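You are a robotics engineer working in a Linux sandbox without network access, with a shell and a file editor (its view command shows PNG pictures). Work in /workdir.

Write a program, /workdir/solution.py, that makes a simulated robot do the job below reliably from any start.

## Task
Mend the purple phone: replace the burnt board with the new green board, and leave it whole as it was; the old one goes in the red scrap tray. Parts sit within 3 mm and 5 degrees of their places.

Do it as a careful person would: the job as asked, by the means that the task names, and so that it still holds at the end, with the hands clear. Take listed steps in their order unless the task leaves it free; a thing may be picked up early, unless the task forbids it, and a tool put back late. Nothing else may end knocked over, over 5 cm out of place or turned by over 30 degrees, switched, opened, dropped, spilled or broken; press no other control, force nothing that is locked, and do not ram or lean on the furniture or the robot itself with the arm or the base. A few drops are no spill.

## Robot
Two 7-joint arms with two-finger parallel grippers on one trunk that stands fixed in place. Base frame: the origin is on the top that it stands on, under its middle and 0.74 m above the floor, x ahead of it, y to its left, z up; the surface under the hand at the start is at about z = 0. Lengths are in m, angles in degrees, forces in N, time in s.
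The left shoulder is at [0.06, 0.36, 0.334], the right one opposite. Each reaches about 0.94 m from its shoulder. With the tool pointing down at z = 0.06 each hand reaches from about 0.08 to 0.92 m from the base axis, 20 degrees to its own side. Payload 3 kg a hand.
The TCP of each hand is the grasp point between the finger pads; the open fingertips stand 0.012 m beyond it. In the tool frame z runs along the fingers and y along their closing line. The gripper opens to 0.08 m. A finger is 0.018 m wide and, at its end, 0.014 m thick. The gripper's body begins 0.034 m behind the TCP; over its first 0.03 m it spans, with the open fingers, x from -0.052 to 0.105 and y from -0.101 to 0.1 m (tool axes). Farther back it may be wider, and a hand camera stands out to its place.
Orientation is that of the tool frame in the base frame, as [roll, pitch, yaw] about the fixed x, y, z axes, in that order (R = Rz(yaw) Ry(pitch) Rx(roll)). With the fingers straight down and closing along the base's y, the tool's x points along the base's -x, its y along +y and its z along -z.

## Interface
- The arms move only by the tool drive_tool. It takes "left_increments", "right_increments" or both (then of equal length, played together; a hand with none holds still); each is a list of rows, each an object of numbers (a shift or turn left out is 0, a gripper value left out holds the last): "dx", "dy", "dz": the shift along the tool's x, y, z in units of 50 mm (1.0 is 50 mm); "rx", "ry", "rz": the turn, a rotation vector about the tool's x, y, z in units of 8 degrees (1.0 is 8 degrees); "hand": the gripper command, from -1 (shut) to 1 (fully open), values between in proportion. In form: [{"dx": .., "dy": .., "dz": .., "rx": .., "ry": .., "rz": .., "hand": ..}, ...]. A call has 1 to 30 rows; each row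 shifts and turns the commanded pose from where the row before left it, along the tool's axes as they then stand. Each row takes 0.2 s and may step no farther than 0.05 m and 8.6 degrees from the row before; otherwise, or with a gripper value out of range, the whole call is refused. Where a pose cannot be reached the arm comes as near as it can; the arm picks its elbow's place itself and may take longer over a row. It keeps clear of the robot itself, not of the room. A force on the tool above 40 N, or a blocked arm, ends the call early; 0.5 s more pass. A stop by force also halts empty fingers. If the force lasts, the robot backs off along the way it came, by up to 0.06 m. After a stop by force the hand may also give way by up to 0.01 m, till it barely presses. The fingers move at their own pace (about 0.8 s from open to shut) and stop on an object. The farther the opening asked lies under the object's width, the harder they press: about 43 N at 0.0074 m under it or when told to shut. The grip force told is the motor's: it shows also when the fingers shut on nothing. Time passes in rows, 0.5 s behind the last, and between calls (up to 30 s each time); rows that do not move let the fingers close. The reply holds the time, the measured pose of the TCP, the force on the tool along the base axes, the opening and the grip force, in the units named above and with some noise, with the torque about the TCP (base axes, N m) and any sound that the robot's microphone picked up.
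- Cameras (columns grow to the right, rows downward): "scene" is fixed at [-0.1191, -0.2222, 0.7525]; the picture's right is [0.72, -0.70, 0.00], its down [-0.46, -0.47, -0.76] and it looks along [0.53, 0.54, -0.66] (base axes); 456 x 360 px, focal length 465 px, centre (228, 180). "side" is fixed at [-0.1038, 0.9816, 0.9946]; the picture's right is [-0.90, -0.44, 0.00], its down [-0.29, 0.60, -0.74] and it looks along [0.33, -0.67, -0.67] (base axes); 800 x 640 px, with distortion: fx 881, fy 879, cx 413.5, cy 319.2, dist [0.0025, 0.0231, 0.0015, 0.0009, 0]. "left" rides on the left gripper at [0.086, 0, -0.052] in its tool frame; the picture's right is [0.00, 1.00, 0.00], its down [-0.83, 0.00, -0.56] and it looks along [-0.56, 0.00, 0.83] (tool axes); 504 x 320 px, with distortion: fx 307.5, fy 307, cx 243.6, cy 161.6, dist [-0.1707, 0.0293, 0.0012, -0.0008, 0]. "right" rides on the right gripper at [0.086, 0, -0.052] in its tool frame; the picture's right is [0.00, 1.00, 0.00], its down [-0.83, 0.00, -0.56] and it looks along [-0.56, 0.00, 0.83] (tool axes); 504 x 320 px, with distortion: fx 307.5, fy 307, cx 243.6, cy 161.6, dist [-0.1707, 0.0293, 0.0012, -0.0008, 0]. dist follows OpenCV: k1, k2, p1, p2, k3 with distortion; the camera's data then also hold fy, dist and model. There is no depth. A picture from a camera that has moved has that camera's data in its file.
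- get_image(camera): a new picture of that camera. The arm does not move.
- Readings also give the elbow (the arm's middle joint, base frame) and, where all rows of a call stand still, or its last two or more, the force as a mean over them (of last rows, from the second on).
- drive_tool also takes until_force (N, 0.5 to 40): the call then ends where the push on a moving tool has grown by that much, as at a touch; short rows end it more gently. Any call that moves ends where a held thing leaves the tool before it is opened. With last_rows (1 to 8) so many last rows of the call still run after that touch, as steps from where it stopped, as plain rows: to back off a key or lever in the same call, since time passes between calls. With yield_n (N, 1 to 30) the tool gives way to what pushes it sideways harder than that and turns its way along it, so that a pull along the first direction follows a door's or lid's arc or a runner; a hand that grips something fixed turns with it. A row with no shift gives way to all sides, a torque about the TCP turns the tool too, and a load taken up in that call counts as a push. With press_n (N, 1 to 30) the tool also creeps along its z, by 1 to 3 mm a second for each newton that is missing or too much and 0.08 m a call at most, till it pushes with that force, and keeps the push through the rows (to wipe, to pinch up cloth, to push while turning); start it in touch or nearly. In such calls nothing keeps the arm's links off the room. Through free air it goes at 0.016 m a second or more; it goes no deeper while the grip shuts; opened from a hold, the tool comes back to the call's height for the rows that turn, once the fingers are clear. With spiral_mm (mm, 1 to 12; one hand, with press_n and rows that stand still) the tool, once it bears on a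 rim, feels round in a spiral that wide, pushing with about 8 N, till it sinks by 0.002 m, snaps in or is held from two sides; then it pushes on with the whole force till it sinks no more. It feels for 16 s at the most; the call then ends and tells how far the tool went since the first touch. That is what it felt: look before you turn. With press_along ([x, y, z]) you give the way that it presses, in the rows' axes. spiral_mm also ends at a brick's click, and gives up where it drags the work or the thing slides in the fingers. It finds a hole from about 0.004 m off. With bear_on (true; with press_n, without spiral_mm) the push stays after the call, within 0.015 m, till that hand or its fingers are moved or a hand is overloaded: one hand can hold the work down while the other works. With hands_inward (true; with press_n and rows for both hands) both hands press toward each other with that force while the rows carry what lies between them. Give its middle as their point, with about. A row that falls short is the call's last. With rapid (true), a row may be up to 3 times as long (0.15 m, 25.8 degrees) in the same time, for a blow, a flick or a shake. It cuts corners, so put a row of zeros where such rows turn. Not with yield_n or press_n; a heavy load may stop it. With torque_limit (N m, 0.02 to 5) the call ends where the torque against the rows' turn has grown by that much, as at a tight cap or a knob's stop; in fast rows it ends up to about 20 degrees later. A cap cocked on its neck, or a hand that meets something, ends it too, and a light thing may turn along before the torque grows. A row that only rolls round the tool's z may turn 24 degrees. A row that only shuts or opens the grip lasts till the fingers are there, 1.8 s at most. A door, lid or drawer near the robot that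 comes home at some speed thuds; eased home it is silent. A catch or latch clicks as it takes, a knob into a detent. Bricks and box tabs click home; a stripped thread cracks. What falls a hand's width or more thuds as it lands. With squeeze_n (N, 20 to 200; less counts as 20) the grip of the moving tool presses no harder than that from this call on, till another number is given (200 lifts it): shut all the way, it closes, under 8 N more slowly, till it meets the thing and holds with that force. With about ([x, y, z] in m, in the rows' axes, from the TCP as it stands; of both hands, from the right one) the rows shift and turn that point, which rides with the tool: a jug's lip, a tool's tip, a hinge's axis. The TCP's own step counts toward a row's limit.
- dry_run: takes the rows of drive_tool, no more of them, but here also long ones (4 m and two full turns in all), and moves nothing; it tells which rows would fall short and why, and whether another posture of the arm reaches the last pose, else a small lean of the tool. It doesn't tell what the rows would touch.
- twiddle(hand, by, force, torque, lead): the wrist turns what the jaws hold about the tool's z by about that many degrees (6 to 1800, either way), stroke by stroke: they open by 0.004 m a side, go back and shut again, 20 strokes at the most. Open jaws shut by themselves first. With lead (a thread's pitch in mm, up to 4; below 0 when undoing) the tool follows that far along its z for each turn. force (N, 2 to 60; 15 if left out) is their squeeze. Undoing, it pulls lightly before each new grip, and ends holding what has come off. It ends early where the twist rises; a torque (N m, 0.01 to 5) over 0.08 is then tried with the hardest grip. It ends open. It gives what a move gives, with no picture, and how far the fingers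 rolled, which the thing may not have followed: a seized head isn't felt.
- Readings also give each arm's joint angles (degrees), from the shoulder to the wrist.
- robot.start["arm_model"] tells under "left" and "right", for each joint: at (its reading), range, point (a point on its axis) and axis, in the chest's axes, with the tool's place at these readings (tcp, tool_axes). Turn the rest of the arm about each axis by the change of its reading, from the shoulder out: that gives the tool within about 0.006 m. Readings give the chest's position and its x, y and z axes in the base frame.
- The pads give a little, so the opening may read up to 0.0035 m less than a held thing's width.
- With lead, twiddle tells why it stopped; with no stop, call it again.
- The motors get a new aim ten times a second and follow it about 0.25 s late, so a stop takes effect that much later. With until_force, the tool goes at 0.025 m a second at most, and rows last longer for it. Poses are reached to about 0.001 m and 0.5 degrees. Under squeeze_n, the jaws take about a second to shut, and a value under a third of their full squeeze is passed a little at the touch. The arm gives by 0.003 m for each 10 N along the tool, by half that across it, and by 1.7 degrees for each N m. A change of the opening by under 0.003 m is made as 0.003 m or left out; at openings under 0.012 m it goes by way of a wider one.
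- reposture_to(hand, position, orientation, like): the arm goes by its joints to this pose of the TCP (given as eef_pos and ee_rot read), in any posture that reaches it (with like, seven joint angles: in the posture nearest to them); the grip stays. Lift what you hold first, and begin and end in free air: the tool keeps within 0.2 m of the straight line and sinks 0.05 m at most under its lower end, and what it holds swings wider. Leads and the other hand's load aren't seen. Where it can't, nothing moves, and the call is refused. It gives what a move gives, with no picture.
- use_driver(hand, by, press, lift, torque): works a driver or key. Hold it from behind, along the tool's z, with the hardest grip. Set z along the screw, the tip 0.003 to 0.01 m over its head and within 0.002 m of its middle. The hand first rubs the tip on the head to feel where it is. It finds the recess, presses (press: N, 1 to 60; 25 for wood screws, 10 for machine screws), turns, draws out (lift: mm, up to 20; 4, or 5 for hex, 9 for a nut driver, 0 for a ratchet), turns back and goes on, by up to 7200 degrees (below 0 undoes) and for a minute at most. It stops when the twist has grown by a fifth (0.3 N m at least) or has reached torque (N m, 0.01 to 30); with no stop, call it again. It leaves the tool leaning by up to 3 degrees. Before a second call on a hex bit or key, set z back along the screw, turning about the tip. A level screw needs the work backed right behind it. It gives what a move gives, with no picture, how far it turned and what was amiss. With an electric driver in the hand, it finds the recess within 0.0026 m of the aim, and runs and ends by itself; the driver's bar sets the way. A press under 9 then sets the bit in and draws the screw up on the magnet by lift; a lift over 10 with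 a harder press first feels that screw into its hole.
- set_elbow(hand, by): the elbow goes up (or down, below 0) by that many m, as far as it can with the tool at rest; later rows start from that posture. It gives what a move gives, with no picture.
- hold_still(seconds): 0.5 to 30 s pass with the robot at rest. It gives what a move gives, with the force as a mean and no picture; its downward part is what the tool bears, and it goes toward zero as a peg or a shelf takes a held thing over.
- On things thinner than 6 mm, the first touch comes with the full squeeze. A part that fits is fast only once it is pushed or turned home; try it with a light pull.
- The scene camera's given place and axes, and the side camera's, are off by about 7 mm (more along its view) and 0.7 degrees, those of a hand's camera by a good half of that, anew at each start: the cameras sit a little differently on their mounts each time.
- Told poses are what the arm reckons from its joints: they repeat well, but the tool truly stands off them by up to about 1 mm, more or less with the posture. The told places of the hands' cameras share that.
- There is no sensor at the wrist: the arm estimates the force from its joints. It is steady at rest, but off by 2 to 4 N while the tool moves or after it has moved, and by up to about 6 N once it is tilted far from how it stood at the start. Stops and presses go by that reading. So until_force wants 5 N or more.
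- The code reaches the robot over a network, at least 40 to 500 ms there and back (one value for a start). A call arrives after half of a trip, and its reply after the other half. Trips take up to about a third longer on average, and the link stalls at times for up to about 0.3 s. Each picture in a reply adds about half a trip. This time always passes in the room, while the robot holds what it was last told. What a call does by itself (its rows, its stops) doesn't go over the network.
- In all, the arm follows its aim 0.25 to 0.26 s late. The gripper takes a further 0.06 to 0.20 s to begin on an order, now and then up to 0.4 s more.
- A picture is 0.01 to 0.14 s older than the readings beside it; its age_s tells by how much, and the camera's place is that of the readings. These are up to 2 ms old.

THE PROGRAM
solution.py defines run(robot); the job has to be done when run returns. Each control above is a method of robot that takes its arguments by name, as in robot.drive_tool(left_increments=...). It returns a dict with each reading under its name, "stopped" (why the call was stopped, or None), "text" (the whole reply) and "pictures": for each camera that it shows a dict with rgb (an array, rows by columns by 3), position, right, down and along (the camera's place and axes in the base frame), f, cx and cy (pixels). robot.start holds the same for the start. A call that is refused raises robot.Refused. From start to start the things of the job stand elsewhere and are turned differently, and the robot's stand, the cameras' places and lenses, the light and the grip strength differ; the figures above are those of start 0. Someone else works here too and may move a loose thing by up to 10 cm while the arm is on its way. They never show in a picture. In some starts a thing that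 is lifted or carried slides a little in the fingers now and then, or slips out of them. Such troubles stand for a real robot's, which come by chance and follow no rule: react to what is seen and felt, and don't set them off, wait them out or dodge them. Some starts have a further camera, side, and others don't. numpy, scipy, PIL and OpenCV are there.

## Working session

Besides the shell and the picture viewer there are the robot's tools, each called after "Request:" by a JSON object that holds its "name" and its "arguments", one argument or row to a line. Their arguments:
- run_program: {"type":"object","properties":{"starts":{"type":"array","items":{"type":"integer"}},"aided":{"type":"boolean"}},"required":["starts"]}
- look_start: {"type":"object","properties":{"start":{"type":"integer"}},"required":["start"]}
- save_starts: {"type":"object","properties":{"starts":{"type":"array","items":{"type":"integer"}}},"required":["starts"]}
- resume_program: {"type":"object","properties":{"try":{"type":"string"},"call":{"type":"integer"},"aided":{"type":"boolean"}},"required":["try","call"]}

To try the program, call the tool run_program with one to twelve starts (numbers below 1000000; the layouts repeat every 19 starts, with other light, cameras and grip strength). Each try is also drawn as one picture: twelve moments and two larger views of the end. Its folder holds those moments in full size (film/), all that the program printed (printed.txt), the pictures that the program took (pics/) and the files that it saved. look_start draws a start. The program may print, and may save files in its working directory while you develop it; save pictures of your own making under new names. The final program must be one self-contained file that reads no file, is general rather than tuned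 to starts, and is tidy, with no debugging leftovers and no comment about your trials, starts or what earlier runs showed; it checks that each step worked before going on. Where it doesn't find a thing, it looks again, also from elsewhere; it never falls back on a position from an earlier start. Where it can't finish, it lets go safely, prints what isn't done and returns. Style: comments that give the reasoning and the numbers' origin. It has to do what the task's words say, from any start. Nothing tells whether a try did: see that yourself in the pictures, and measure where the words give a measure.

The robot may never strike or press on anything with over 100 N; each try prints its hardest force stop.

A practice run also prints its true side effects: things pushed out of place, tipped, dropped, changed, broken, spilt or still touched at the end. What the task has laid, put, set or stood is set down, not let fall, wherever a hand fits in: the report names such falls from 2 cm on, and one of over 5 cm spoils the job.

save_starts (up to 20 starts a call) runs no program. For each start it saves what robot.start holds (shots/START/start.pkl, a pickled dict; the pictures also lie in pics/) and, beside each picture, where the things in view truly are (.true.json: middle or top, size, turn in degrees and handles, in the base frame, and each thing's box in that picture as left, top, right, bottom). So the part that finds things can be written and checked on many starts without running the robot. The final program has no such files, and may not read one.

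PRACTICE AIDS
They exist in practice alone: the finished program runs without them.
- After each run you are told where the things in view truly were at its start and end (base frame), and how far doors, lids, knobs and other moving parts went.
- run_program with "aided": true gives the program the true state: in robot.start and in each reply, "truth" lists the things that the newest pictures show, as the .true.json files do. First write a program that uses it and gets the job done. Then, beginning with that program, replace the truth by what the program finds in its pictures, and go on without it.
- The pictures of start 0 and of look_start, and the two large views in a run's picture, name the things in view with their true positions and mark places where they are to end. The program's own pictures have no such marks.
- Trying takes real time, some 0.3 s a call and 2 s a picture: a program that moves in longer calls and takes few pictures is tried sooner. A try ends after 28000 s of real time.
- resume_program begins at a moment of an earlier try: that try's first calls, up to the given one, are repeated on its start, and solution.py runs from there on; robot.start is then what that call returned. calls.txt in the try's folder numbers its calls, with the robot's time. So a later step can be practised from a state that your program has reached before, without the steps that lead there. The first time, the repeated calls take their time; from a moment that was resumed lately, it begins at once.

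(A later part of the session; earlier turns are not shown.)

```bash
cd /workdir && cat src/p3_vision.py
```

```text
# ---------------------------------------------------------------------------------------- vision

def camera_frame(picture):
    axes = np.column_stack([picture["right"], picture["down"], picture["along"]])
    return pose(picture["position"], Rotation.from_matrix(axes).as_rotvec(degrees=True))


class View:
    """A picture of the hand camera, with the tool's frame and opening at that moment."""

    def __init__(self, picture, tool, gap, mount):
        self.rgb = picture["rgb"].astype(np.float32)
        self.lens, self.tool, self.gap = picture, tool, gap
        self.set_mount(mount)

    def set_mount(self, mount):
        self.camera = self.tool @ mount
        self.into_camera = inv(self.camera)

    def project(self, points):
        lens, ray = self.lens, apply(self.into_camera, points)
        depth = np.maximum(ray[..., 2], 0.001)
        x, y = ray[..., 0] / depth, ray[..., 1] / depth
        k1, k2, p1, p2, k3 = lens.get("dist", np.zeros(5))
        r2 = np.minimum(x * x + y * y, 2.0)  # the lens formula folds back far outside the picture
        gain = 1 + r2 * (k1 + r2 * (k2 + r2 * k3))
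        u = x * gain + 2 * p1 * x * y + p2 * (r2 + 2 * x * x)
        v = y * gain + 2 * p2 * x * y + p1 * (r2 + 2 * y * y)
        return np.stack([lens["f"] * u + lens["cx"], lens.get("fy", lens["f"]) * v + lens["cy"]], -1)

    def shows(self, points, behind_fingers=False):
        """Which points lie in the picture and, unless that is allowed, not behind a finger."""
        pixels = self.project(points)
        seen = ((pixels > 3) & (pixels < np.subtract(self.rgb.shape[1::-1], 4))).all(-1)
        if not behind_fingers:
            into_tool = inv(self.tool)
            eye = apply(into_tool, self.camera[:3, 3])
            ray = apply(into_tool, points) - eye
            for x in (0.009, 0.0, -0.009):  # a finger's front, middle and back
                share = (x - eye[0]) / np.minimum(ray[..., 0], -1e-6)
                y = np.abs(eye[1] + share * ray[..., 1]) - self.gap / 2
                z = eye[2] + share * ray[..., 2]
                thick = np.where(z < -0.004, 0.04, 0.015)  # it widens above its pad
                seen &= ~((share < 1.02) & (z < 0.013) & (y > -0.0008) & (y < thick))
        return seen

    def colours(self, points):
        pixels = self.project(points).astype(np.float32)
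        return cv2.remap(self.rgb, pixels[..., 0], pixels[..., 1], cv2.INTER_LINEAR)


class Match:
    """The picture's edges that lie within reach pixels of a shape's points, sought across them."""

    def __init__(self, view, shape, frame, reach):
        place, tangent, step, drop = np.split(shape.edges, (3, 6, 9), axis=1)
        eye = apply(inv(frame), view.camera[:3, 3])
        wall_shows = ((eye - place) * np.cross(tangent, (0, 0, 1))).sum(1, keepdims=True) > 0
        self.points = place - wall_shows * drop * (0, 0, 1)
        pixels = view.project(apply(frame, self.points))
        along = view.project(apply(frame, self.points + 0.1 * MM * tangent)) - pixels
        along /= norm(along, axis=1, keepdims=True) + 1e-12
        self.across = np.c_[-along[:, 1], along[:, 0]]

        # Colour profiles in half pixels, each a mean over 4 px along the edge against the grain.
        offsets = np.arange(-reach - 1.5, reach + 1.6, 0.5)
        grid = (pixels[:, None, None] + offsets[:, None, None] * self.across[:, None, None]
                + np.arange(-1.5, 2)[:, None] * along[:, None, None])
        grid = grid.reshape(len(place), -1, 2).astype(np.float32)
        profile = cv2.remap(view.rgb, grid[..., 0], grid[..., 1], cv2.INTER_CUBIC,
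                            borderMode=cv2.BORDER_REPLICATE).reshape(len(place), -1, 4, 3).mean(2)
        slope = (profile[:, 4:] + profile[:, 3:-1] - profile[:, 1:-3] - profile[:, :-4]) / 2
        slope = np.where(step.any(1, keepdims=True), (slope * step[:, None]).sum(2),
                         norm(slope, axis=2))

        # The strongest peak, nearer ones preferred, placed finely by a parabola.
        before, peak, after, offsets = slope[:, :-2], slope[:, 1:-1], slope[:, 2:], offsets[3:-3]
        peak = np.where((peak >= before) & (peak > after), peak, 0)
        index = (peak * np.exp(-0.5 * (offsets / (0.8 * reach)) ** 2)).argmax(1)
        before, peak, after = (a[np.arange(len(place)), index] for a in (before, peak, after))
        fine = 0.25 * (before - after) / np.minimum(before - 2 * peak + after, -1e-6)
        miss = offsets[index] + np.clip(fine, -0.25, 0.25)
        self.found = pixels + miss[:, None] * self.across

        # The grain gives steps of up to about 4 grey levels. A shape without patches is the
        # fingers' own, which they cannot hide.
        self.seen = view.shows(apply(frame, self.points), behind_fingers=not shape.patches)
        self.weight = self.seen * np.clip((peak - 4) / 15, 0, 1)
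        self.agrees = self.seen & (peak > 7) & (np.abs(miss) < shape.slack)

    def errors(self, view, frame):
        pixels = view.project(apply(frame, self.points))
        return ((pixels - self.found) * self.across).sum(1) * self.weight


def agreement(sights):
    """The share of the visible edge points that have an edge within a pixel.

    Half of all points are counted at least, so that a thing mostly out of view can't score high.
    """
    matches = [Match(view, shape, frame, 2 * shape.slack) for view, shape, frame in sights]
    seen = np.concatenate([match.seen for match in matches])
    return sum(match.agrees.sum() for match in matches) / max(seen.sum(), len(seen) / 2)


def adjust(sights_for, spread, reaches):
    """Finds the numbers that lay drawings on pictures; returns them and the agreement.

    sights_for(numbers) lists (view, shape, frame), and spread is how far each number may be
    expected to lie from 0. The reach narrows from round to round, and so does the error beyond
    which a point counts less (robust Gauss-Newton).
    """
    spread = np.asarray(spread, float)
    unit = np.eye(len(spread))
    scaled = np.zeros(len(spread))
    for reach in reaches:
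        matches = [Match(*sight, reach) for sight in sights_for(scaled * spread)]

        def errors(trial):
            return np.concatenate([match.errors(view, frame) for match, (view, _, frame)
                                   in zip(matches, sights_for(trial * spread))])

        error = errors(scaled)
        slopes = np.column_stack([(errors(scaled + 0.001 * e) - error) / 0.001 for e in unit])
        for _ in range(5):
            weighted = slopes.T / (1 + (error / (0.2 * reach)) ** 2)
            change = np.linalg.solve(weighted @ slopes + unit, weighted @ error + scaled)
            scaled, error = scaled - change, error - slopes @ change
    return scaled * spread, agreement(sights_for(scaled * spread))


# How far a thing may be from where it is thought to be: shifts in mm, turns in degrees.
LYING = (4, 4, 0.3, 0.05, 0.05, 4)
HELD = (3, 0.5, 1, 0.3, 0.4, 0.7)
ASKEW = (4, 4, 4, 10, 10, 6)


def refine(view, shape, frame, spread, reaches=(7, 5, 3, 2, 2)):
    """The shape's frame as the picture shows it, starting from a near guess, and its agreement."""
    change, score = adjust(lambda change: [(view, shape, frame @ nudge(change))], spread, reaches)
    return frame @ nudge(change), score


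def hue_heavy(colours):
    """Colours with most of their brightness taken out, as shadows and glare change it most."""
    return colours - 0.6 * np.mean(colours, -1, keepdims=True)


def guesses(view, shape, around, radius):
    """Level frames near the frame around where the view, seen from above, looks like the shape."""
    x0, x1, y0, y1 = shape.bounds()
    cell = max(x1 - x0, y1 - y0) / 32
    xs, ys = (np.arange(a - 3 * cell, b + 3.5 * cell, cell) for a, b in ((x0, x1), (y0, y1)))
    templates = []
    for ground in ("blue", "red", "grey"):  # the mat, the tray, or anything without colour
        template = np.full((len(xs), len(ys), 3), COLOURS[ground], np.float32)
        for a0, a1, b0, b1, colour in shape.patches:
            share = np.outer(np.clip(np.minimum(xs - a0, a1 - xs) / cell + 0.5, 0, 1),
                             np.clip(np.minimum(ys - b0, b1 - ys) / cell + 0.5, 0, 1))
            template += share[..., None] * (colour - template)
        if COLOURS[ground] != shape.patches[0][4]:  # red on red would match anything
            templates.append(hue_heavy(cv2.GaussianBlur(template, (0, 0), 0.6)))

    steps = int(radius / cell)
    wide_x, wide_y = (axis[0] + cell * np.arange(-steps, len(axis) + steps) for axis in (xs, ys))
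    plane = np.stack(np.broadcast_arrays(wide_x[:, None], wide_y, shape.top), -1)
    found = []
    for yaw in np.arange(-shape.turn, shape.turn, 10):
        turned = level(*around[:3, 3], yaw_of(around) + yaw)
        points = apply(turned, plane)
        seen, plan = view.shows(points), view.colours(points)
        if not seen.any():
            continue
        plan[~seen] = plan[seen].mean(0)
        plan = hue_heavy(cv2.GaussianBlur(plan, (0, 0), 0.6))
        likeness = np.max([cv2.matchTemplate(plan, t, cv2.TM_CCOEFF_NORMED) for t in templates], 0)
        likeness *= seen[len(xs) // 2:, len(ys) // 2:][:2 * steps + 1, :2 * steps + 1]
        for _ in range(2):  # the best two places, as a neighbour may look more alike
            row, column = np.unravel_index(likeness.argmax(), likeness.shape)
            found.append((likeness[row, column],
                          turned @ level((row - steps) * cell, (column - steps) * cell)))
            likeness[max(row - 8, 0):row + 9, max(column - 8, 0):column + 9] = 0
    best = []
    for _, frame in sorted(found, key=lambda entry: -entry[0]):
        if len(best) < 8 and not any(close_to(frame, other, 8 * cell, 25) for other in best):
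            best.append(frame)
    return best


def tint(colours):
    """How far colours are from grey, and which way, whatever their brightness."""
    brightness = np.mean(colours, -1, keepdims=True)
    return (colours - brightness) / (brightness + 10)


def has_hue(colours, colour):
    """Gloss washes colours out: at worst the green board keeps a fifth of its full tint."""
    full = tint(np.array(colour))
    return tint(colours) @ full > 0.15 * (full @ full)


def colour_fits(view, shape, frame):
    """A coloured thing must show its hue. That also tells the two boards apart."""
    x0, x1, y0, y1, colour = shape.patches[0]
    xs, ys = np.linspace(x0, x1, 12)[1:-1], np.linspace(y0, y1, 12)[1:-1]
    points = apply(frame, np.stack(np.broadcast_arrays(xs[:, None], ys, shape.top), -1))
    seen = view.shows(points)
    return seen.any() and (np.ptp(colour) < 10 or has_hue(view.colours(points)[seen], colour).mean() > 0.35)




SURE = 0.8  # an agreement that no wrong fit reaches


def track(view, shape, frame, spread):
    """As refine, but it also starts from up to 6 mm along x, where few edges give it a hold."""
    best = refine(view, shape, frame, spread)
    for shift in (-3, 3, -6, 6):
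        if best[1] < SURE:
            best = max(best, refine(view, shape, frame @ level(shift * MM, 0), spread), key=score_of)
    return best


def score_of(fit):
    return fit[1]


def mount_from_fingers(views, told):
    """The camera's place on the hand, roughly, from where it sees the fingers.

    It may sit some mm off its told place, most along its view, so the fit has several starts.
    """
    fingers = [draw_fingers(view.gap) for view in views]
    best = told, 0.0
    for across, along in itertools.product((0, -6, 6), (0, -10, 10, -20, 20)):
        start = told @ level(0, across * MM, along * MM)

        def sights(change):
            for view in views:
                view.set_mount(start @ nudge(change))
            return [(view, shape, view.tool) for view, shape in zip(views, fingers)]

        if best[1] < 0.95:
            change, score = adjust(sights, (5, 5, 10, 0.1, 0.1, 0.4), (20, 14, 10, 6, 4, 2))
            best = max(best, (start @ nudge(change), score), key=score_of)
    return best[0]


def mount_from_phone(views, mount, phone, frame):
    """The camera's place on the hand and the phone's frame, finely, and their agreement.

    The fingers fix the camera's place, and the level phone fixes its turn. The phone may shift
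    from view to view, as the tool truly stands up to 1 mm off each told pose.
    """
    fingers = [draw_fingers(view.gap) for view in views]

    def sights(numbers):
        found = []
        for view, shape, shift in zip(views, fingers, numbers[7:].reshape(-1, 3)):
            view.set_mount(mount @ nudge(numbers[:6]))
            found += [(view, shape, view.tool), (view, phone, frame @ level(*shift * MM, numbers[6]))]
        return found

    spread = (3, 3, 3, 0.6, 0.6, 0.6, 2) + (3, 3, 3) * len(views)
    numbers, score = adjust(sights, spread, (10, 7, 5, 3, 2, 2, 2))
    shift = numbers[7:].reshape(-1, 3).mean(0)
    return mount @ nudge(numbers[:6]), frame @ level(*shift * MM, numbers[6]), score
```

```bash
cd /workdir && cat src/p4_hand.py
```

```text
# ------------------------------------------------------------------------------------------ hand

# The wrist reaches from yaw -90 to beyond 270. Wide turns are made at this place, where the
# hand's corners, 0.15 m out, clear both arms' bases.
LEAST_YAW = -90
TURNING_PLACE = (0.32, 0.0)


def rows_between(start, goal, count):
    """Equal rows for drive_tool, whose units are 0.05 m and 8 degrees."""
    shift, spin = (goal - start)[:3, 3] / count, spin_of(inv(start) @ goal) / count
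    rows = []
    for done in range(count):
        axes = (start @ pose(spin=spin * done))[:3, :3]
        numbers = np.r_[axes.T @ shift / 0.05, spin / 8].tolist()
        rows.append(dict(zip(("dx", "dy", "dz", "rx", "ry", "rz"), numbers)))
    return rows


class Hand:
    """One arm, with its latest readings. aim is the pose from which its next rows start."""

    def __init__(self, robot, side):
        self.robot, self.side = robot, side
        self.yaw = 0.0  # counted on beyond 180 degrees
        self.held_gap = 0.0  # the opening on what it holds, or 0
        self.open_catches = 0  # the catches heard to pop, less those heard to snap
        self.read(robot.start)
        self.aim = self.tool

    def read(self, reply):
        turn = Rotation.from_euler("xyz", reply[self.side + "_ee_rot"], degrees=True)
        self.tool = pose(reply[self.side + "_eef_pos"], turn.as_rotvec(degrees=True))
        self.yaw += wrap(yaw_of(self.tool) - self.yaw)
        self.force = np.array(reply[self.side + "_force"])
        self.gap = reply[self.side + "_finger_gap"]

    def call(self, control, **arguments):
        """Every call goes through here, since a sound may be told in any reply."""
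        reply = getattr(self.robot, control)(**arguments)
        heard = " ".join(re.findall("heard:.*", reply["text"]))
        self.open_catches += heard.count("pop") - heard.count("snap")
        if self.side + "_eef_pos" in reply:
            self.read(reply)
        return reply

    def drive(self, rows, **options):
        """Plays rows. Returns whether a touch that until_force asked for ended them."""
        stopped = self.call("drive_tool", **{self.side + "_increments": rows}, **options)["stopped"]
        if stopped:
            self.aim = self.tool
        if self.gap < self.held_gap - 0.005:
            self.aim, self.held_gap = self.tool, 0.0
            raise Trouble("it left the fingers")
        if stopped and "as was asked" not in stopped:
            raise Trouble(stopped)
        return bool(stopped)

    def move(self, goal, step=0.03, trust=0.5, **options):
        """Goes straight to goal. Returns whether a touch ended the move.

        The share trust of the miss is made up for in the next move. Under load it must be 0, as
        the miss is then the arm's give.
        """
        for _ in range(2):  # the arm may need a second go while it shifts its elbow
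            rows = max(norm((goal - self.aim)[:3, 3]) / step, norm(spin_of(inv(self.aim) @ goal)) / 7)
            if self.drive(rows_between(self.aim, goal, int(np.clip(np.ceil(rows), 1, 30))), **options):
                return True
            if not trust or close_to(self.tool, goal, 0.003, 3):
                miss = inv(goal) @ self.tool
                self.aim = goal @ pose(trust * miss[:3, 3], trust * spin_of(miss))
                return False
            self.aim = self.tool
        raise Trouble("the arm fell short")

    def way_to(self, goal):
        """The poses on the way to goal: up, round by the side that the wrist allows, across, down."""
        height = max(self.aim[2, 3], goal[2, 3])
        turn = (yaw_of(goal) - LEAST_YAW) % 360 + LEAST_YAW - self.yaw
        way = [self.aim, at_height(self.aim, height)]
        if abs(turn) > 100:
            way += [down(*TURNING_PLACE, height, self.yaw + turn * third / 3) for third in range(4)]
        way.append(at_height(goal, height))
        return [b for a, b in zip(way, way[1:]) if not close_to(a, b, 0.003, 1)
                and not close_to(b, goal, 0.003, 1)] + [goal]

    def travel(self, goal):
        for place in self.way_to(goal):
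            self.move(place)

    def reaches(self, *goals):
        """Whether it could travel to the first of these poses and go on through the others."""
        way = [self.aim] + self.way_to(goals[0]) + list(goals[1:])
        rows = [rows_between(a, b, 1)[0] for a, b in zip(way, way[1:])]
        return "fall short" not in self.call("dry_run", **{self.side + "_increments": rows})["text"]

    def grip(self, gap, **options):
        self.held_gap = 0.0
        self.drive([{"hand": min(gap / 0.04 - 1, 1.0)}], **options)

    def rise(self, height):
        """Straight up to that height, if it is lower."""
        if self.tool[2, 3] < height - 0.001:
            self.move(at_height(self.aim, height), step=0.01, trust=0)

    def press(self, limit, catches):
        """From a touch, pushes down till only so many catches are open, with limit N more at most.

        The arm gives 0.3 mm a newton along the tool, so a step of 1.2 mm adds 4 N. Across it
        gives half that; following that give lets the part slide into its seat. Afterwards the
        push is eased to a few N but not lifted, or the fingers would pull the part out again.
        """
        rest, floor = self.force, self.tool[2, 3] - 0.006
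        for _ in range(20):
            load = self.force - rest
            if self.open_catches <= catches or load[2] > limit or self.tool[2, 3] < floor:
                break
            self.move(level(*load[:2] * 0.15 * MM, -1.2 * MM) @ self.aim, trust=0)
        for _ in range(3):
            load = self.force - rest
            if load[2] > 7:
                ease = level(*load[:2] * 0.12 * MM, (load[2] - 3) * 0.3 * MM)
                self.move(ease @ self.aim, step=0.002, trust=0)
```

```bash
cd /workdir && cat src/p5_job.py
```

```text
# ------------------------------------------------------------------------------------------- job

CARRY = 0.044  # a carried part's underside: 4 mm over the whole phone, and under 5 cm over the mat
HOVER = 0.065  # the empty hand's TCP: its tips then pass 13 mm over the phone
SUPPORTS = (0.0, 0.0135, 0.034)  # the mat, the board's rest or the holder's base, the open phone
GRIP = 40  # N; the pull that frees a part is borne by the pads' friction alone

# Poses (x, y, z, yaw, lean) that together show the bench between the robot and the leaflet.
SURVEY = ((0.35, 0.12, 0.32, 0, 35), (0.30, 0.22, 0.24, 0, 30), (0.33, -0.04, 0.24, 0, 25))
# Lower poses, from which even the speaker is 14 px wide. Each shows 0.2 by 0.3 m.
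CLOSE_LOOKS = [(x, y, 0.12, 0, 25) for x in (0.28, 0.40) for y in (-0.15, -0.03, 0.09, 0.21, 0.33)]
# Poses over the phone that differ enough to tell the camera's shifts from its turns.
CALIBRATION = ((-0.03, 0, 0.13, 0, 0), (0.03, 0, 0.12, 0, 25),
               (-0.03, 0, 0.09, -30, 0), (-0.03, 0, 0.09, 30, 0))


class Thing:
    def __init__(self, name, shape):
        self.name, self.shape = name, shape
        self.frame = None  # where it was last seen


class Part(Thing):
    """A part of the phone. Its numbers are given in mm.

    home is its seat's x and z in the holder's frame, and spot the x and y there at which it is
    best laid aside. grasp and pull are the TCP's x and z in its own frame: at z = 13 the
    fingertips end just above its underside.
    """

    def __init__(self, name, shape, width, home, spot, grasp=(0, 13), pull=None):
        super().__init__(name, shape)
        self.width, self.spot = width * MM, np.multiply(spot, MM)
        self.home = level(home[0] * MM, 0, home[1] * MM)
        self.grasp, self.pull = (down(x * MM, 0, z * MM) for x, z in (grasp, pull or grasp))
        self.seated = True


class Job:
    def __init__(self, robot):
        self.robot, self.hand = robot, Hand(robot, "right")
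        self.told_mount = inv(self.hand.tool) @ camera_frame(robot.start["pictures"]["right"])
        self.mount = self.told_mount
        self.survey = []  # the first wide views, which also show where the mat is free
        self.held, self.hold = None, None  # the part in the hand, and its frame in the tool's

        self.holder = Thing("phone", draw_phone())
        self.tray = Thing("scrap tray", draw_tray())
        self.cover = Part("back cover", draw_cover(), 58, (0, 30), (60, -115), grasp=(0, 13.5))
        # The pads are twice as wide as the speaker, so they grip it off its middle: clear of the
        # battery's guides when pulling, and clear of the board's blocks when putting it in.
        self.covering = [
            self.cover,
            Part("aerial", draw_aerial(), 53, (-49, 31), (-40, -115)),
            Part("battery", draw_battery(), 44, (-6, 32), (85, -195)),
            Part("speaker", draw_speaker(), 48, (-43.5, 32), (20, -195), (4, 13.5), (-2.5, 12.7))]
        self.old = Part("burnt board", draw_board("brown", "gold", "black"), 46, (-51, 31), (-40, -195))
        self.new = Part("new board", draw_board("green", "silver", "silver"), 46, (-51, 31), (-40, -195))
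        self.new.seated = False
        self.parts = self.covering + [self.old, self.new]

    # ----- looking

    def look(self):
        picture = self.hand.call("get_image", camera="right")["pictures"]["right"]
        tool = camera_frame(picture) @ inv(self.told_mount)
        return View(picture, tool, self.hand.gap, self.mount)

    def look_from(self, place):
        self.hand.travel(place)
        return self.look()

    def mat(self):
        """The mat's height as the arm reckons it."""
        return 0.0 if self.holder.frame is None else self.holder.frame[2, 3]

    def accept(self, view, thing, fits, least):
        """Takes the best fit that has the thing's colour as its frame, if it agrees well enough."""
        for frame, score in sorted(fits, key=score_of, reverse=True):
            mistaken = thing is self.old and colour_fits(view, self.new.shape, frame)
            if score >= least and colour_fits(view, thing.shape, frame) and not mistaken:
                thing.frame = frame
                return score
        return 0.0

    def see(self, view, thing, spread=LYING):
        """Measures a thing near where it is expected. Returns the agreement, or 0 if it's not there."""
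        fits = [track(view, thing.shape, thing.frame, spread)]
        if fits[0][1] < SURE and isinstance(thing, Part):
            frame, score = track(view, thing.shape, thing.frame, ASKEW)
            fits.append((frame, score - 0.1))  # a freer fit always agrees a little better
        return self.accept(view, thing, fits, thing.shape.fair)

    def search(self, view, thing, around, radius, least=0.75):
        """Looks for a thing in any turn: at the height of around, then on what else it may lie on."""
        heights = sorted(SUPPORTS, key=lambda height: abs(height - around[2, 3]))
        for height in heights if isinstance(thing, Part) else SUPPORTS[:1]:
            starts = guesses(view, thing.shape, at_height(around, self.mat() + height), radius)
            for spread in (LYING, ASKEW) if thing.frame is not None else (LYING,):
                fits = [refine(view, thing.shape, start, spread, (10, 7, 5, 3, 2, 2)) for start in starts]
                if self.accept(view, thing, fits, least):
                    return True
        return False

    def sight(self, view, thing):
        """Finds a thing that may have been moved: in this view, or else from elsewhere."""
        score = self.see(view, thing)
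        if score < SURE:
            found = self.search(view, thing, thing.frame, 0.11, max(0.75, score + 0.1))
            if not score and not found:
                self.hunt(thing)

    def hunt(self, thing):
        """Looks for a thing from over its last place, then from ever farther."""
        last = level(*SURVEY[0][:2]) if thing.frame is None else thing.frame
        x, y = last[:2, 3]
        places = [(np.clip(x + 0.02, 0.26, 0.40), y, 0.12, 0, 25)]
        places += sorted(CLOSE_LOOKS, key=lambda place: np.hypot(place[0] - x, place[1] - y))
        for place in places + list(SURVEY):
            if self.hand.reaches(down(*place)):
                view = self.look_from(down(*place))
                if self.search(view, thing, level(*place[:2], last[2, 3], yaw_of(last)), 0.04 + place[2]):
                    return
        raise Stuck(f"the {thing.name} was not found")

    def seat(self, part):
        return self.holder.frame @ part.home

    def measure_hold(self, view):
        """Sees how the held part sits in the fingers, where it may have slid."""
        self.held.frame = view.tool @ self.hold
        if not self.see(view, self.held, HELD):
            raise Trouble("it is not seen between the fingers")
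        self.hold = inv(view.tool) @ self.held.frame

    # ----- getting ready

    def get_ready(self):
        """Moves the left hand aside, calibrates the right camera and finds the three things."""
        left, hand = Hand(self.robot, "left"), self.hand
        left.travel(down(0.33, 0.66, 0.36))
        hand.travel(down(0.38, hand.tool[1, 3], 0.34))  # the leaflet is 0.27 m tall
        # With its elbow out to the right, the arm reaches over to the left arm's base.
        hand.call("reposture_to", hand="right", position=[0.36, 0.10, 0.33],
                  orientation=[180, 0, 180], like=[50, 0, 10, 120, 0, 55, 65])
        hand.aim = hand.tool
        self.survey = [self.look_from(down(*place)) for place in SURVEY]
        self.mount = mount_from_fingers(self.survey, self.told_mount)
        self.find(self.holder)
        self.calibrate()
        self.find(self.tray)
        self.find(self.new, SUPPORTS[1])

    def find(self, thing, height=0.0):
        for view, place in zip(self.survey, SURVEY):
            view.set_mount(self.mount)
            if self.search(view, thing, level(place[0] - 0.04, place[1], height), place[2]):
                return
        self.hunt(thing)

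    def calibrate(self):
        holder = self.holder
        for _ in range(3):
            views = [self.look_from(holder.frame @ down(*place)) for place in CALIBRATION]
            mount, frame, score = mount_from_phone(views, self.mount, holder.shape, holder.frame)
            if score >= SURE and colour_fits(views[0], self.cover.shape, frame @ self.cover.home):
                self.mount, holder.frame = mount, frame
                return
            self.hunt(holder)
        raise Stuck("the phone could not be measured")

    # ----- taking a part

    def take(self, part):
        """Grips a part wherever it is, and lifts it to the carrying height."""
        hand = self.hand
        for _ in range(5):
            grasp = self.approach(part)
            if grasp is not None:
                break
        else:
            raise Trouble("it does not stay where it was seen")
        hand.grip(0.02, squeeze_n=GRIP)
        if not -0.003 < hand.gap - part.width < 0.002:  # the pads give by about 1 mm
            raise Trouble(f"the fingers closed to {hand.gap / MM:.0f} mm")
        hand.held_gap = hand.gap
        self.held, self.hold = part, inv(grasp)
        lifted = up(max(self.mat() + CARRY - part.frame[2, 3], 0.008)) @ hand.aim
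        if close_to(part.frame, self.seat(part), 0.003, 5):
            self.pull(part, lifted)
        else:
            hand.move(lifted, step=0.01)
        self.measure_hold(self.look())

    def approach(self, part):
        """Brings the open fingers round a part. Returns the grasp, or None if the part was moved."""
        hand = self.hand
        anchor = self.holder if part.seated else part  # the holder is the surer guide to a seat
        grasp = part.pull if part.seated else part.grasp
        offset = part.home if part.seated else np.eye(4)
        grasp = self.reachable(anchor.frame @ offset, grasp)
        expected = anchor.frame
        hand.grip(part.width + 0.015)
        self.sight(self.look_from(self.above(expected @ offset @ grasp)), anchor)
        if not close_to(expected, anchor.frame, 0.008, 10) or hand.tool[2, 3] > 0.1:
            return None
        expected = anchor.frame
        for height in (0.012, 0.005, 0):
            goal = up(height) @ expected @ offset @ grasp
            if hand.move(goal, step=0.004, trust=0.8, until_force=8):
                break
        there = self.see(self.look(), anchor) and close_to(expected, anchor.frame, 0.002, 3)
        part.frame = anchor.frame @ offset
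        if not there or not close_to(hand.tool, part.frame @ grasp, 0.0025, 3):
            hand.rise(HOVER)
            return None
        return grasp

    def above(self, goal):
        return at_height(goal, max(goal[2, 3] + 0.02, self.mat() + HOVER))

    def reachable(self, frame, grasp):
        """The grasp, or else the same turned half round: then the camera points away from the robot."""
        for choice in (grasp, grasp @ level(0, 0, 0, 180)):
            if self.hand.reaches(self.above(frame @ choice), frame @ choice):
                return choice
        raise Trouble("it is out of reach")

    def pull(self, part, lifted):
        """Pulls a part slowly out of its catch, stopping short of the arm's own limit of 40 N."""
        part.seated, self.holder.shape = False, draw_holder()
        self.hand.move(lifted, step=0.001, trust=0, until_force=33)
        if lifted[2, 3] - self.hand.tool[2, 3] > 0.003:
            self.release(0.015)
            raise Trouble("it did not come off")
        self.hand.aim = self.hand.tool

    # ----- putting a part down

    def carry(self, frame):
        """Carries the held part low to over that frame, and looks how it sits by then."""
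        goal = at_height(frame, self.mat() + CARRY) @ inv(self.hold)
        view = self.look_from(goal)
        self.measure_hold(view)
        return view

    def release(self, room):
        """Opens to room more than the held part's width, and rises."""
        hand, part = self.hand, self.held
        part.frame, self.held = hand.tool @ self.hold, None
        hand.grip(part.width + 0.006)  # the first step frees it without a jerk
        if room > 0.006:
            hand.grip(part.width + room)
        hand.aim = hand.tool
        hand.rise(self.mat() + HOVER)

    def set_down(self, frame, room):
        """Lowers the held part till it touches at that frame, lets go, and sees where it lies."""
        hand, part, goal = self.hand, self.held, frame @ inv(self.hold)
        if not hand.move(up(0.012) @ goal, until_force=8):
            hand.move(up(-0.005) @ goal, step=0.002, trust=0, until_force=6)
        if hand.tool[2, 3] - goal[2, 3] > 0.004:
            raise Trouble("something is in its way")
        self.release(room)
        part.frame = frame
        self.sight(self.look(), part)

    def free_spot(self, part):
        """The bare mat nearest to the part's own spot that has room for it and the fingers."""
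        xs, ys = np.arange(-0.12, 0.18, 0.005), np.arange(-0.3, 0.3, 0.005)
        points = apply(self.holder.frame, np.stack(np.broadcast_arrays(xs[:, None], ys, 0), -1))
        free = np.any([view.shows(points) & has_hue(view.colours(points), COLOURS["blue"])
                       for view in self.survey], 0)
        free = cv2.medianBlur(free.astype(np.uint8), 3)  # drops the mat's printed lines
        for other in self.parts + [self.tray, self.holder]:
            if other is not part and not getattr(other, "seated", False):
                x0, x1, y0, y1 = other.shape.bounds()
                x, y, _ = np.moveaxis(apply(inv(other.frame), points), -1, 0)
                free[(x0 < x) & (x < x1) & (y0 < y) & (y < y1)] = 0
        # An opened finger stands 22 mm out from the part's side; 10 mm are left at its ends.
        x0, x1, _, y1 = part.shape.bounds()
        room = [2 * int(half / 0.005) + 1 for half in (max(-x0, x1) + 0.01, y1 + 0.022)]
        free = cv2.erode(free, np.ones(room, np.uint8), borderValue=0)
        free[points[..., 0] > 0.42] = 0  # farther out, the hand would meet the leaflet
        rows, columns = np.nonzero(free)
        if not len(rows):
            raise Stuck(f"there is no room on the mat for the {part.name}")
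        nearest = np.hypot(xs[rows] - part.spot[0], ys[columns] - part.spot[1]).argmin()
        return self.holder.frame @ level(xs[rows[nearest]], ys[columns[nearest]])

    def lay_aside(self, part):
        spot = self.free_spot(part)
        self.carry(spot)
        self.set_down(spot, 0.012)

    def scrap(self, part):
        """Lays the part in the tray, with the fingers closing along the tray's length."""
        tray = self.tray
        for _ in range(4):
            expected = tray.frame
            place = self.place_in_tray()
            self.sight(self.carry(place), tray)
            if close_to(expected, tray.frame, 0.008, 10):
                self.set_down(self.place_in_tray(), 0.006)
                break
        if self.held or not self.in_tray(part):
            raise Trouble("it is not in the tray")

    def place_in_tray(self):
        """The tray's floor is 4 mm up, and a board's middle lies 7 mm ahead of its origin."""
        places = [self.tray.frame @ level(0, 0, 0.004, turn) @ level(-0.007, 0) for turn in (0, 180)]
        for place in sorted(places, key=lambda place: abs(yaw_of(place @ inv(self.hold)))):
            goal = place @ inv(self.hold)
            if self.hand.reaches(up(CARRY - 0.004) @ goal, goal):
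                return place
        raise Trouble("the tray is out of reach")

    def in_tray(self, part):
        x, y, z = (inv(self.tray.frame) @ part.frame)[:3, 3]
        return abs(x) < 0.03 and abs(y) < 0.035 and z < 0.012

    # ----- putting a part in

    def insert(self, part):
        """Lines the held part up with its seat, lowers it in and presses it home."""
        hand = self.hand
        if not any(other.seated for other in self.parts):
            hand.open_catches = self.empty_seats(part) + 1  # whatever was heard so far
        if self.held_well():
            self.sight(self.carry(self.seat(part)), self.holder)
        if not self.held_well():
            self.lay_aside(part)
            raise Trouble("it has to be gripped anew")
        # Part and holder are measured in the same picture, so the camera's errors cancel.
        hand.travel(up(0.013) @ self.seat(part) @ inv(self.hold))
        for _ in range(3):
            hand.move(up(0.009) @ self.seat(part) @ inv(self.hold), step=0.004, trust=0.8)
            view = self.look()
            self.measure_hold(view)
            if not self.see(view, self.holder):
                raise Trouble("the phone is not where it was")
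            if close_to(part.frame, up(0.009) @ self.seat(part), 0.002, 1.5):
                break
        goal = self.seat(part) @ inv(self.hold)
        hand.move(up(-0.002) @ goal, step=0.001, trust=0, until_force=5)
        if hand.tool[2, 3] - goal[2, 3] < 0.0035:  # any higher, it rests on a rim
            hand.press(24, self.empty_seats(part))  # any harder, it would slide in the fingers
        self.release(0.012)
        self.press_home(part)

    def held_well(self):
        """With another grasp, the fingers might meet the phone before the part is in."""
        return close_to(inv(self.hold), self.held.grasp, 0.003, 4)

    def empty_seats(self, part):
        """The catches that are to stay open once this part is in."""
        return sum(not other.seated for other in self.covering + [self.new] if other is not part)

    def press_home(self, part):
        """Checks a part that was put in, and presses on it with shut fingers till it has snapped."""
        hand = self.hand
        for presses in range(4):
            view = self.look()
            self.sight(view, self.holder)
            part.frame = self.seat(part)
            if not self.see(view, part) or not close_to(part.frame, self.seat(part), 0.003, 3):
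                raise Trouble("it does not lie in its seat")
            if hand.open_catches <= self.empty_seats(part):
                part.seated = True
                return
            if presses < 3:
                hand.grip(0.0)
                top = self.seat(part) @ down(0, 0, 0.0124 + part.shape.top)  # where the tips touch it
                hand.travel(up(0.009) @ top)
                hand.move(up(-0.003) @ top, step=0.002, trust=0, until_force=5)
                hand.press(30, self.empty_seats(part))
                hand.rise(hand.tool[2, 3] + 0.016)
                hand.aim = hand.tool
                hand.grip(0.07)
                hand.travel(self.above(top))
        raise Trouble("it was not heard to snap in")

    # ----- the whole job

    def shift(self, part, put):
        """Takes a part and puts it somewhere. After any trouble it goes on from where the part is."""
        for _ in range(7):
            try:
                if self.held is None:
                    self.take(part)
                return put(part)
            except (Trouble, self.robot.Refused) as trouble:
                print(f"{part.name}: {trouble}; trying again")
                self.back_off()
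        raise Stuck(f"the {part.name} could not be handled")

    def back_off(self):
        """Rises after a trouble, with open fingers unless they still hold the part."""
        hand = self.hand
        if self.held and not hand.held_gap:
            self.held.frame = level(*(hand.tool @ self.hold)[:2, 3], self.mat(), yaw_of(hand.tool @ self.hold))
            self.held = None
        if self.held:
            hand.rise(self.mat() + CARRY + 0.013)
        else:
            hand.grip(min(hand.gap + 0.006, 0.08))
            hand.rise(self.mat() + HOVER)

    def steps(self):
        """Off in the reverse of the leaflet's order, and on again in its order."""
        steps = [("find the phone, the tray and the new board", self.get_ready)]
        steps += [(f"take off the {part.name}", partial(self.shift, part, self.lay_aside))
                  for part in self.covering]
        steps += [("put the burnt board in the scrap tray", partial(self.shift, self.old, self.scrap))]
        steps += [(f"put in the {part.name}", partial(self.shift, part, self.insert))
                  for part in [self.new] + self.covering[::-1]]
        return steps

    def leave(self):
        """Lays down what the hand still holds, and takes the hand away."""
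        if self.held:
            self.back_off()
        if self.held:
            self.lay_aside(self.held)
        self.hand.grip(min(self.hand.gap + 0.006, 0.08))
        self.hand.rise(0.2)


def run(robot):
    job = Job(robot)
    steps = job.steps()
    try:
        while steps:
            steps[0][1]()
            steps.pop(0)
    except (Stuck, Trouble, robot.Refused) as reason:
        print(f"Stopped: {reason}. Not done: {'; '.join(name for name, _ in steps)}.")
    else:
        print("The phone is whole with its new board, and the burnt one is in the scrap tray.")
    job.leave()
```

```bash
cd /workdir && cat dev/dbg.py dev/lg.sh dev/build.sh dev/off.py dev/show.py; ls runs
```

```text
# ======================= dev logging (not part of the final program)
import pickle, time, traceback
np.set_printoptions(precision=1, suppress=True, linewidth=200)
import builtins
_out = open('log.txt', 'w')
def print(*a):
    builtins.print(*a, file=_out, flush=True)
    if not isinstance(a[0], str) or not a[0].strip()[:1].isdigit(): builtins.print('%.0f s:' % LOG['t'], *a)
LOG = dict(n=0, t=0.0, views=[], truth=[], job=None)
def six(f): return np.r_[f[:3, 3]/MM, spin_of(f)]
def xyz(f): return '[%.1f %.1f %.1f yaw %.1f tilt %.1f]' % (*(f[:3, 3]/MM), yaw_of(f), tilt_of(f))
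def say(*a): print('%6.1f' % LOG['t'], *a)
_call = Hand.call
def call(self, control, **kw):
    r = _call(self, control, **kw)
    LOG['t'] = r.get('time', LOG['t'])
    if 'truth' in r and control == 'get_image': LOG['truth'] = r['truth']
    for l in r['text'].split('\n'):
        if l.startswith('heard'): say('   ', l, '-> open', self.open_catches)
    if r['stopped']: say('    stop:', r['stopped'][:90], xyz(self.tool), 'F', self.force, 'gap', self.gap)
    if control == 'dry_run' and 'short' in r['text']: say('    dry:', r['text'][:200])
    return r
Hand.call = call
_look = Job.look
def look(self):
    v = _look(self); LOG['n'] += 1; v.n = LOG['n']; LOG['job'] = self
    who = [f.name for f in traceback.extract_stack()[:-1] if f.name in dir(Job) and f.name not in ('look_from', 'shift', 'wrapped', 'look')]
    LOG['views'].append(dict(n=v.n, who=who, tool=v.tool, gap=v.gap, mount=self.mount, truth=LOG['truth'], held=self.held and self.held.name, hold=self.hold,
                             lens={k: x for k, x in v.lens.items() if k != 'rgb'}, fits=[]))
    return v
Job.look = look
TRUE = {'back cover': 'purple', 'aerial': 'aerial', 'battery': 'silver battery', 'speaker': 'speaker', 'burnt board': 'burnt', 'new board': 'new green', 'scrap tray': 'red scrap', 'phone': 'clamped'}
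_accept = Job.accept
def accept(self, view, thing, fits, least):
    before = thing.frame
    s = _accept(self, view, thing, fits, least)
    rec = LOG['views'][view.n-1]
    best = max(fits, key=score_of) if fits else (None, 0)
    rec['fits'].append((thing.name, before, thing.frame if s else best[0], s, best[1]))
    tr = [(t['centre'], t['yaw']+90, t['tilt']) for t in rec['truth'] if TRUE[thing.name] in t['name']]
    kind = 'search' if len(fits) > 2 else 'see'
    say('  #%d %s %s %s %.2f' % (view.n, '/'.join(rec['who']), kind, thing.name, s or -best[1]), xyz(thing.frame if s else best[0]) if fits else '',
        'd', six(inv(before) @ thing.frame) if s and before is not None else '', *(['T', tr[0]] if tr else []))
    return s
Job.accept = accept
_press = Hand.press
def press(self, limit, catches):
    log = []; z0 = self.tool[2, 3]; f0 = self.force; mv = self.move
    def move(*a, **k):
        r = mv(*a, **k); log.append('%.1f:%s' % ((self.tool[2, 3]-z0)/MM, np.round(self.force-f0).astype(int).tolist())); return r
    self.move = move
    try: _press(self, limit, catches)
    finally:
        del self.move; say('    press', limit, 'from z %.1f' % (z0/MM), ' '.join(log))
Hand.press = press
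def announce(name):
    f = getattr(Job, name)
    def wrapped(self, *a):
        if name != 'release': say(name.upper(), *[getattr(x, 'name', '') for x in a])
        else: say('    release at', xyz(self.hand.tool), 'part-seat', six(inv(self.seat(self.held)) @ self.hand.tool @ self.hold), 'hold', six(self.hold @ self.held.grasp))
        r = f(self, *a)
        if name == 'take': say('    gap %.1f' % (self.hand.gap/MM), 'hold', six(inv(self.hold) @ inv(a[0].grasp)), 'F', self.hand.force)
        if name == 'calibrate': say('    mount', six(inv(self.told_mount) @ self.mount), xyz(self.holder.frame))
        return r
    setattr(Job, name, wrapped)
for name in ('take', 'insert', 'scrap', 'lay_aside', 'hunt', 'release', 'calibrate'): announce(name)
_run = run
def run(robot):
    try: _run(robot)
    finally: pickle.dump(LOG['views'], open('views.pkl', 'wb'))
#!/bin/sh
# lg.sh run pattern before after
sed 's/stopped in row [0-9]* (right hand): //; s/the force on the tool changed by as much as was asked; the/touch/' /workdir/runs/$1/log.txt | grep -E -B${3:-5} -A${4:-8} "${2:-trying again|Stopped}" | cut -c1-${5:-210}
#!/bin/sh
cd /workdir
python - <<'PY'
import re,glob
s='\n\n\n'.join(open(f).read().strip('\n') for f in sorted(glob.glob('/workdir/src/p*.py')))+'\n'
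open('/workdir/tmp/clean.py','w').write(s)
PY
if [ "$1" = clean ]; then cp tmp/clean.py solution.py; else cat tmp/clean.py dev/dbg.py $1 > solution.py; fi
python -m py_compile solution.py && wc -l tmp/clean.py
"""offline helpers on top of the solution's vision code"""
import sys, pickle, glob, time, os
for p in ('p1_frames', 'p2_shapes', 'p3_vision'): exec(open('/workdir/src/%s.py' % p).read())
np.set_printoptions(precision=2, suppress=True, linewidth=200)
RUNS = ['012_start1', '012_start16'] + ['015_start%d' % i for i in (3, 5, 7, 10, 11, 18, 19, 23)]
X = pickle.load(open('/workdir/tmp/mount1.pkl', 'rb'))
def six(f): return np.r_[f[:3, 3]/MM, spin_of(f)]
def F(run, tag): return sorted(glob.glob('/workdir/runs/%s/*%s.pkl' % (run, tag)))
_off = {}
def offset(run):
    if run not in _off:
        r = pickle.load(open(F(run, 'fingers')[-1], 'rb')); q = r['reading']
        T = pose(q['right_eef_pos'], Rotation.from_euler('xyz', q['right_ee_rot'], degrees=True).as_rotvec(degrees=True))
        _off[run] = inv(T) @ camera_frame(r['pictures']['right'])
    return _off[run]
def views(run, tag):
    out = []
    for f in F(run, tag):
        r = pickle.load(open(f, 'rb')); p = r['pictures']['right']
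        v = View(p, camera_frame(p) @ inv(offset(run)), r['reading']['right_finger_gap'], offset(run) @ nudge(X[run][:6]))
        v.truth = r.get('truth', []); v.name = run+'/'+os.path.basename(f)[:-4]; out.append(v)
    return out
NAME = dict(cover='purple', aerial='aerial', battery='silver battery', speaker='speaker', old='burnt', new='new green', tray='red scrap', holder='clamped', phone='clamped')
SHAPES = dict(cover=draw_cover(), aerial=draw_aerial(), battery=draw_battery(), speaker=draw_speaker(), old=draw_board('brown', 'gold', 'black'), new=draw_board('green', 'silver', 'silver'), tray=draw_tray(), holder=draw_holder(), phone=draw_phone())
def true_frame(v, k):
    for t in v.truth:
        if NAME[k] in t['name']:
            return level(*t['centre'][:2], max(t['foot_top_z'][0], 0), t['yaw']+90) @ level({'old': -0.007, 'new': -0.007, 'holder': -0.004, 'phone': -0.004}.get(k, 0), 0)
def canvas(v, scale=3, gamma=0.7):
    return cv2.resize((255*(v.rgb/np.percentile(v.rgb, 99.7)).clip(0, 1)**gamma).astype(np.uint8)[:, :, ::-1].copy(), None, fx=scale, fy=scale, interpolation=cv2.INTER_CUBIC)
def overlay(v, shape, M, scale=2, im=None):
    if im is None: im = canvas(v, scale)
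    m = Match(v, shape, M, 2)
    for p, g, i in zip(v.project(apply(M, m.points)), m.agrees, m.seen):
        if i: cv2.circle(im, tuple(np.round((p+0.5)*scale*4-2).astype(int)), 6, (0, 255, 0) if g else (0, 0, 255), -1, cv2.LINE_AA, 2)
    return im
def tile(ims, cols):
    H = max(i.shape[0] for i in ims); W = max(i.shape[1] for i in ims)
    ims = [cv2.copyMakeBorder(i, 0, H-i.shape[0], 0, W-i.shape[1], 0) for i in ims]
    while len(ims) % cols: ims.append(np.zeros_like(ims[0]))
    return np.vstack([np.hstack(ims[i:i+cols]) for i in range(0, len(ims), cols)])
def logged(run):
    """views of a run of the real program"""
    recs = pickle.load(open('/workdir/runs/%s/views.pkl' % run, 'rb'))
    files = sorted(glob.glob('/workdir/runs/%s/pics/*_right.png' % run), key=lambda f: int(os.path.basename(f).split('_')[0]))[1:]
    out = {}
    for r, f in zip(recs, files):
        v = View(dict(r['lens'], rgb=cv2.imread(f)[:, :, ::-1]), r['tool'], r['gap'], r['mount']); v.rec = r; v.truth = r['truth']; v.file = f; v.mount = r['mount']
        out[r['n']] = v
    assert len(recs) == len(files), (len(recs), len(files))
    return out
KEY = {'back cover': 'cover', 'aerial': 'aerial', 'battery': 'battery', 'speaker': 'speaker', 'burnt board': 'old', 'new board': 'new', 'scrap tray': 'tray', 'phone': 'holder'}
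# show.py scale cols run:n[,n..] ...  -> tmp/a.png with the last fit of each thing drawn
exec(open('/workdir/dev/off.py').read())
scale=float(sys.argv[1]); ims=[]
for a in sys.argv[3:]:
    run,ns=a.split(':'); V=logged(run)
    for n in ns.split(','):
        v=V[int(n)]; im=canvas(v,scale)
        for name,fr in {f[0]:f[2] for f in v.rec['fits']}.items():
            if fr is not None: overlay(v,SHAPES[KEY[name]],fr,scale,im)
        cv2.putText(im,'%s #%s %s'%(run,n,'/'.join(v.rec['who'])),(5,18),0,0.6,(0,255,255),2); ims.append(im)
cv2.imwrite('/workdir/tmp/a.png',tile(ims,int(sys.argv[2])))
002_start0
003_start0
004_start0
005_start0
006_start0
007_start0
008_start0
009_start0
010_start0
011_start0
012_start1
012_start16
013_start16
014_start16
015_start10
015_start11
015_start18
015_start19
015_start23
015_start3
015_start5
015_start7
016_start0
016_start2
016_start4
017_start0
017_start2
017_start4
018_start101
018_start103
018_start106
018_start107
018_start108
018_start109
018_start110
018_start111
```

```bash
cd /workdir && dev/lg.sh 018_start103 "passed its limit" 8 4 260
```

```text
 106.2 TAKE speaker
 110.6   #23 take/approach see phone 1.00 [324.1 48.3 -0.1 yaw 0.3 tilt 0.0] d [-0.3 -0.4 -0.  -0.  -0.   0. ] T ([0.328, 0.049, 0.019], 0.0, 0)
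 114.1   #24 take/approach see phone 1.00 [324.1 48.5 -0.0 yaw 0.3 tilt 0.0] d [-0.1  0.2  0.1 -0.   0.   0. ] T ([0.328, 0.049, 0.019], 0.0, 0)
 119.1     heard: pop -> open 4
 119.1   #25 take see speaker 0.97 [280.6 47.2 43.4 yaw 0.1 tilt 0.0] d [ 0.1 -0.1 -0.2  0.   0.  -0.1] T ([0.281, 0.048, 0.046], 0.0, 0)
 119.1     gap 47.3 hold [-6.6  0.1 -0.6 -0.  -0.   0.1] F [ 1.5 -0.1 -2.3]
 119.1 LAY_ASIDE speaker
 121.3   #26 lay_aside/carry see speaker 0.87 [344.7 -147.0 43.8 yaw 0.2 tilt 0.2] d [-0. -0.  0. -0.  0.  0.] T ([0.345, -0.147, 0.046], 0.0, 0)
 125.8     stop: the force on the tool passed its limit at 40 N (the reading [342.7 -145.8 12.4 yaw 0.8 tilt 0.1] F [ 0.5 -0.1 -0.8] gap 0.0473
speaker: the force on the tool passed its limit at 40 N (the readings are from after the stop); the commanded pose is now the measured one; trying again
 127.4 LAY_ASIDE speaker
 128.2   #27 lay_aside/carry see speaker 0.79 [345.7 -145.6 43.9 yaw 0.7 tilt 0.2] d [ 0.3 -0.  -0.3 -0.   0.1  0. ] T ([0.346, -0.145, 0.047], 1.0, 0)
 132.6     stop: the force on the tool passed its limit at 40 N (the reading [342.3 -146.1 12.6 yaw 0.4 tilt 0.3] F [ 0.3 -0.5  0.3] gap 0.0473
speaker: the force on the tool passed its limit at 40 N (the readings are from after the stop); the commanded pose is now the measured one; trying again
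 134.3 LAY_ASIDE speaker
 135.1   #28 lay_aside/carry see speaker 0.76 [345.3 -146.7 43.9 yaw 0.4 tilt 0.1] d [-0.1  0.   0.1 -0.   0.1  0. ] T ([0.346, -0.146, 0.047], 0.0, 0)
 139.6     stop: the force on the tool passed its limit at 40 N (the reading [341.7 -146.0 12.5 yaw 0.4 tilt 0.3] F [ 0.7  0.5 -0.9] gap 0.0473
speaker: the force on the tool passed its limit at 40 N (the readings are from after the stop); the commanded pose is now the measured one; trying again
 141.2 LAY_ASIDE speaker
 142.1   #29 lay_aside/carry see speaker 0.76 [345.2 -146.6 44.8 yaw 0.3 tilt 0.1] d [-0.1  0.   0.1  0.   0.  -0. ] T ([0.345, -0.146, 0.047], 0.0, 0)
 146.6     stop: touch  [342.1 -146.0 12.8 yaw 0.4 tilt 0.3] F [2.  0.6 0.6] gap 0.0473
 146.6     release at [342.1 -146.0 12.8 yaw 0.4 tilt 0.3] part-seat [  63.3 -194.6  -32.1    0.1   -0.1    0. ] hold [-6.8 -0.1 -0.4 -0.   0.2  0. ]
```

```bash
cd /workdir && ls runs/018_start103; grep -n "" runs/018_start103/calls.txt | sed -n 100,125p | cut -c1-300; cat runs/018_start103/printed.txt | cut -c1-300
```

```text
calls.txt
film
film.png
log.txt
pics
printed.txt
solution.py
views.pkl
100:100 128.4 s get_image
101:101 130.4 s drive_tool
102:102 132.6 s drive_tool
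103:103 134.3 s drive_tool
104:104 135.1 s drive_tool
105:105 135.2 s get_image
106:106 137.3 s drive_tool
107:107 139.6 s drive_tool
108:108 141.2 s drive_tool
109:109 142.1 s drive_tool
110:110 142.2 s get_image
111:111 144.2 s drive_tool
112:112 146.6 s drive_tool
113:113 147.6 s drive_tool
114:114 148.6 s drive_tool
115:115 150.4 s drive_tool
116:116 150.6 s get_image
117:117 150.8 s dry_run
118:118 151.6 s drive_tool
119:119 153.7 s drive_tool
120:120 153.8 s get_image
121:121 155.1 s drive_tool
122:122 156.1 s drive_tool
123:123 157.2 s drive_tool
124:124 157.3 s get_image
125:125 158.6 s drive_tool
126 s: speaker: stopped in row 9 (right hand): the force on the tool passed its limit at 40 N (the readings are from after the stop); the commanded pose is now the measured one; trying again
133 s: speaker: stopped in row 8 (right hand): the force on the tool passed its limit at 40 N (the readings are from after the stop); the commanded pose is now the measured one; trying again
140 s: speaker: stopped in row 9 (right hand): the force on the tool passed its limit at 40 N (the readings are from after the stop); the commanded pose is now the measured one; trying again
331 s: The phone is whole with its new board, and the burnt one is in the scrap tray.
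```

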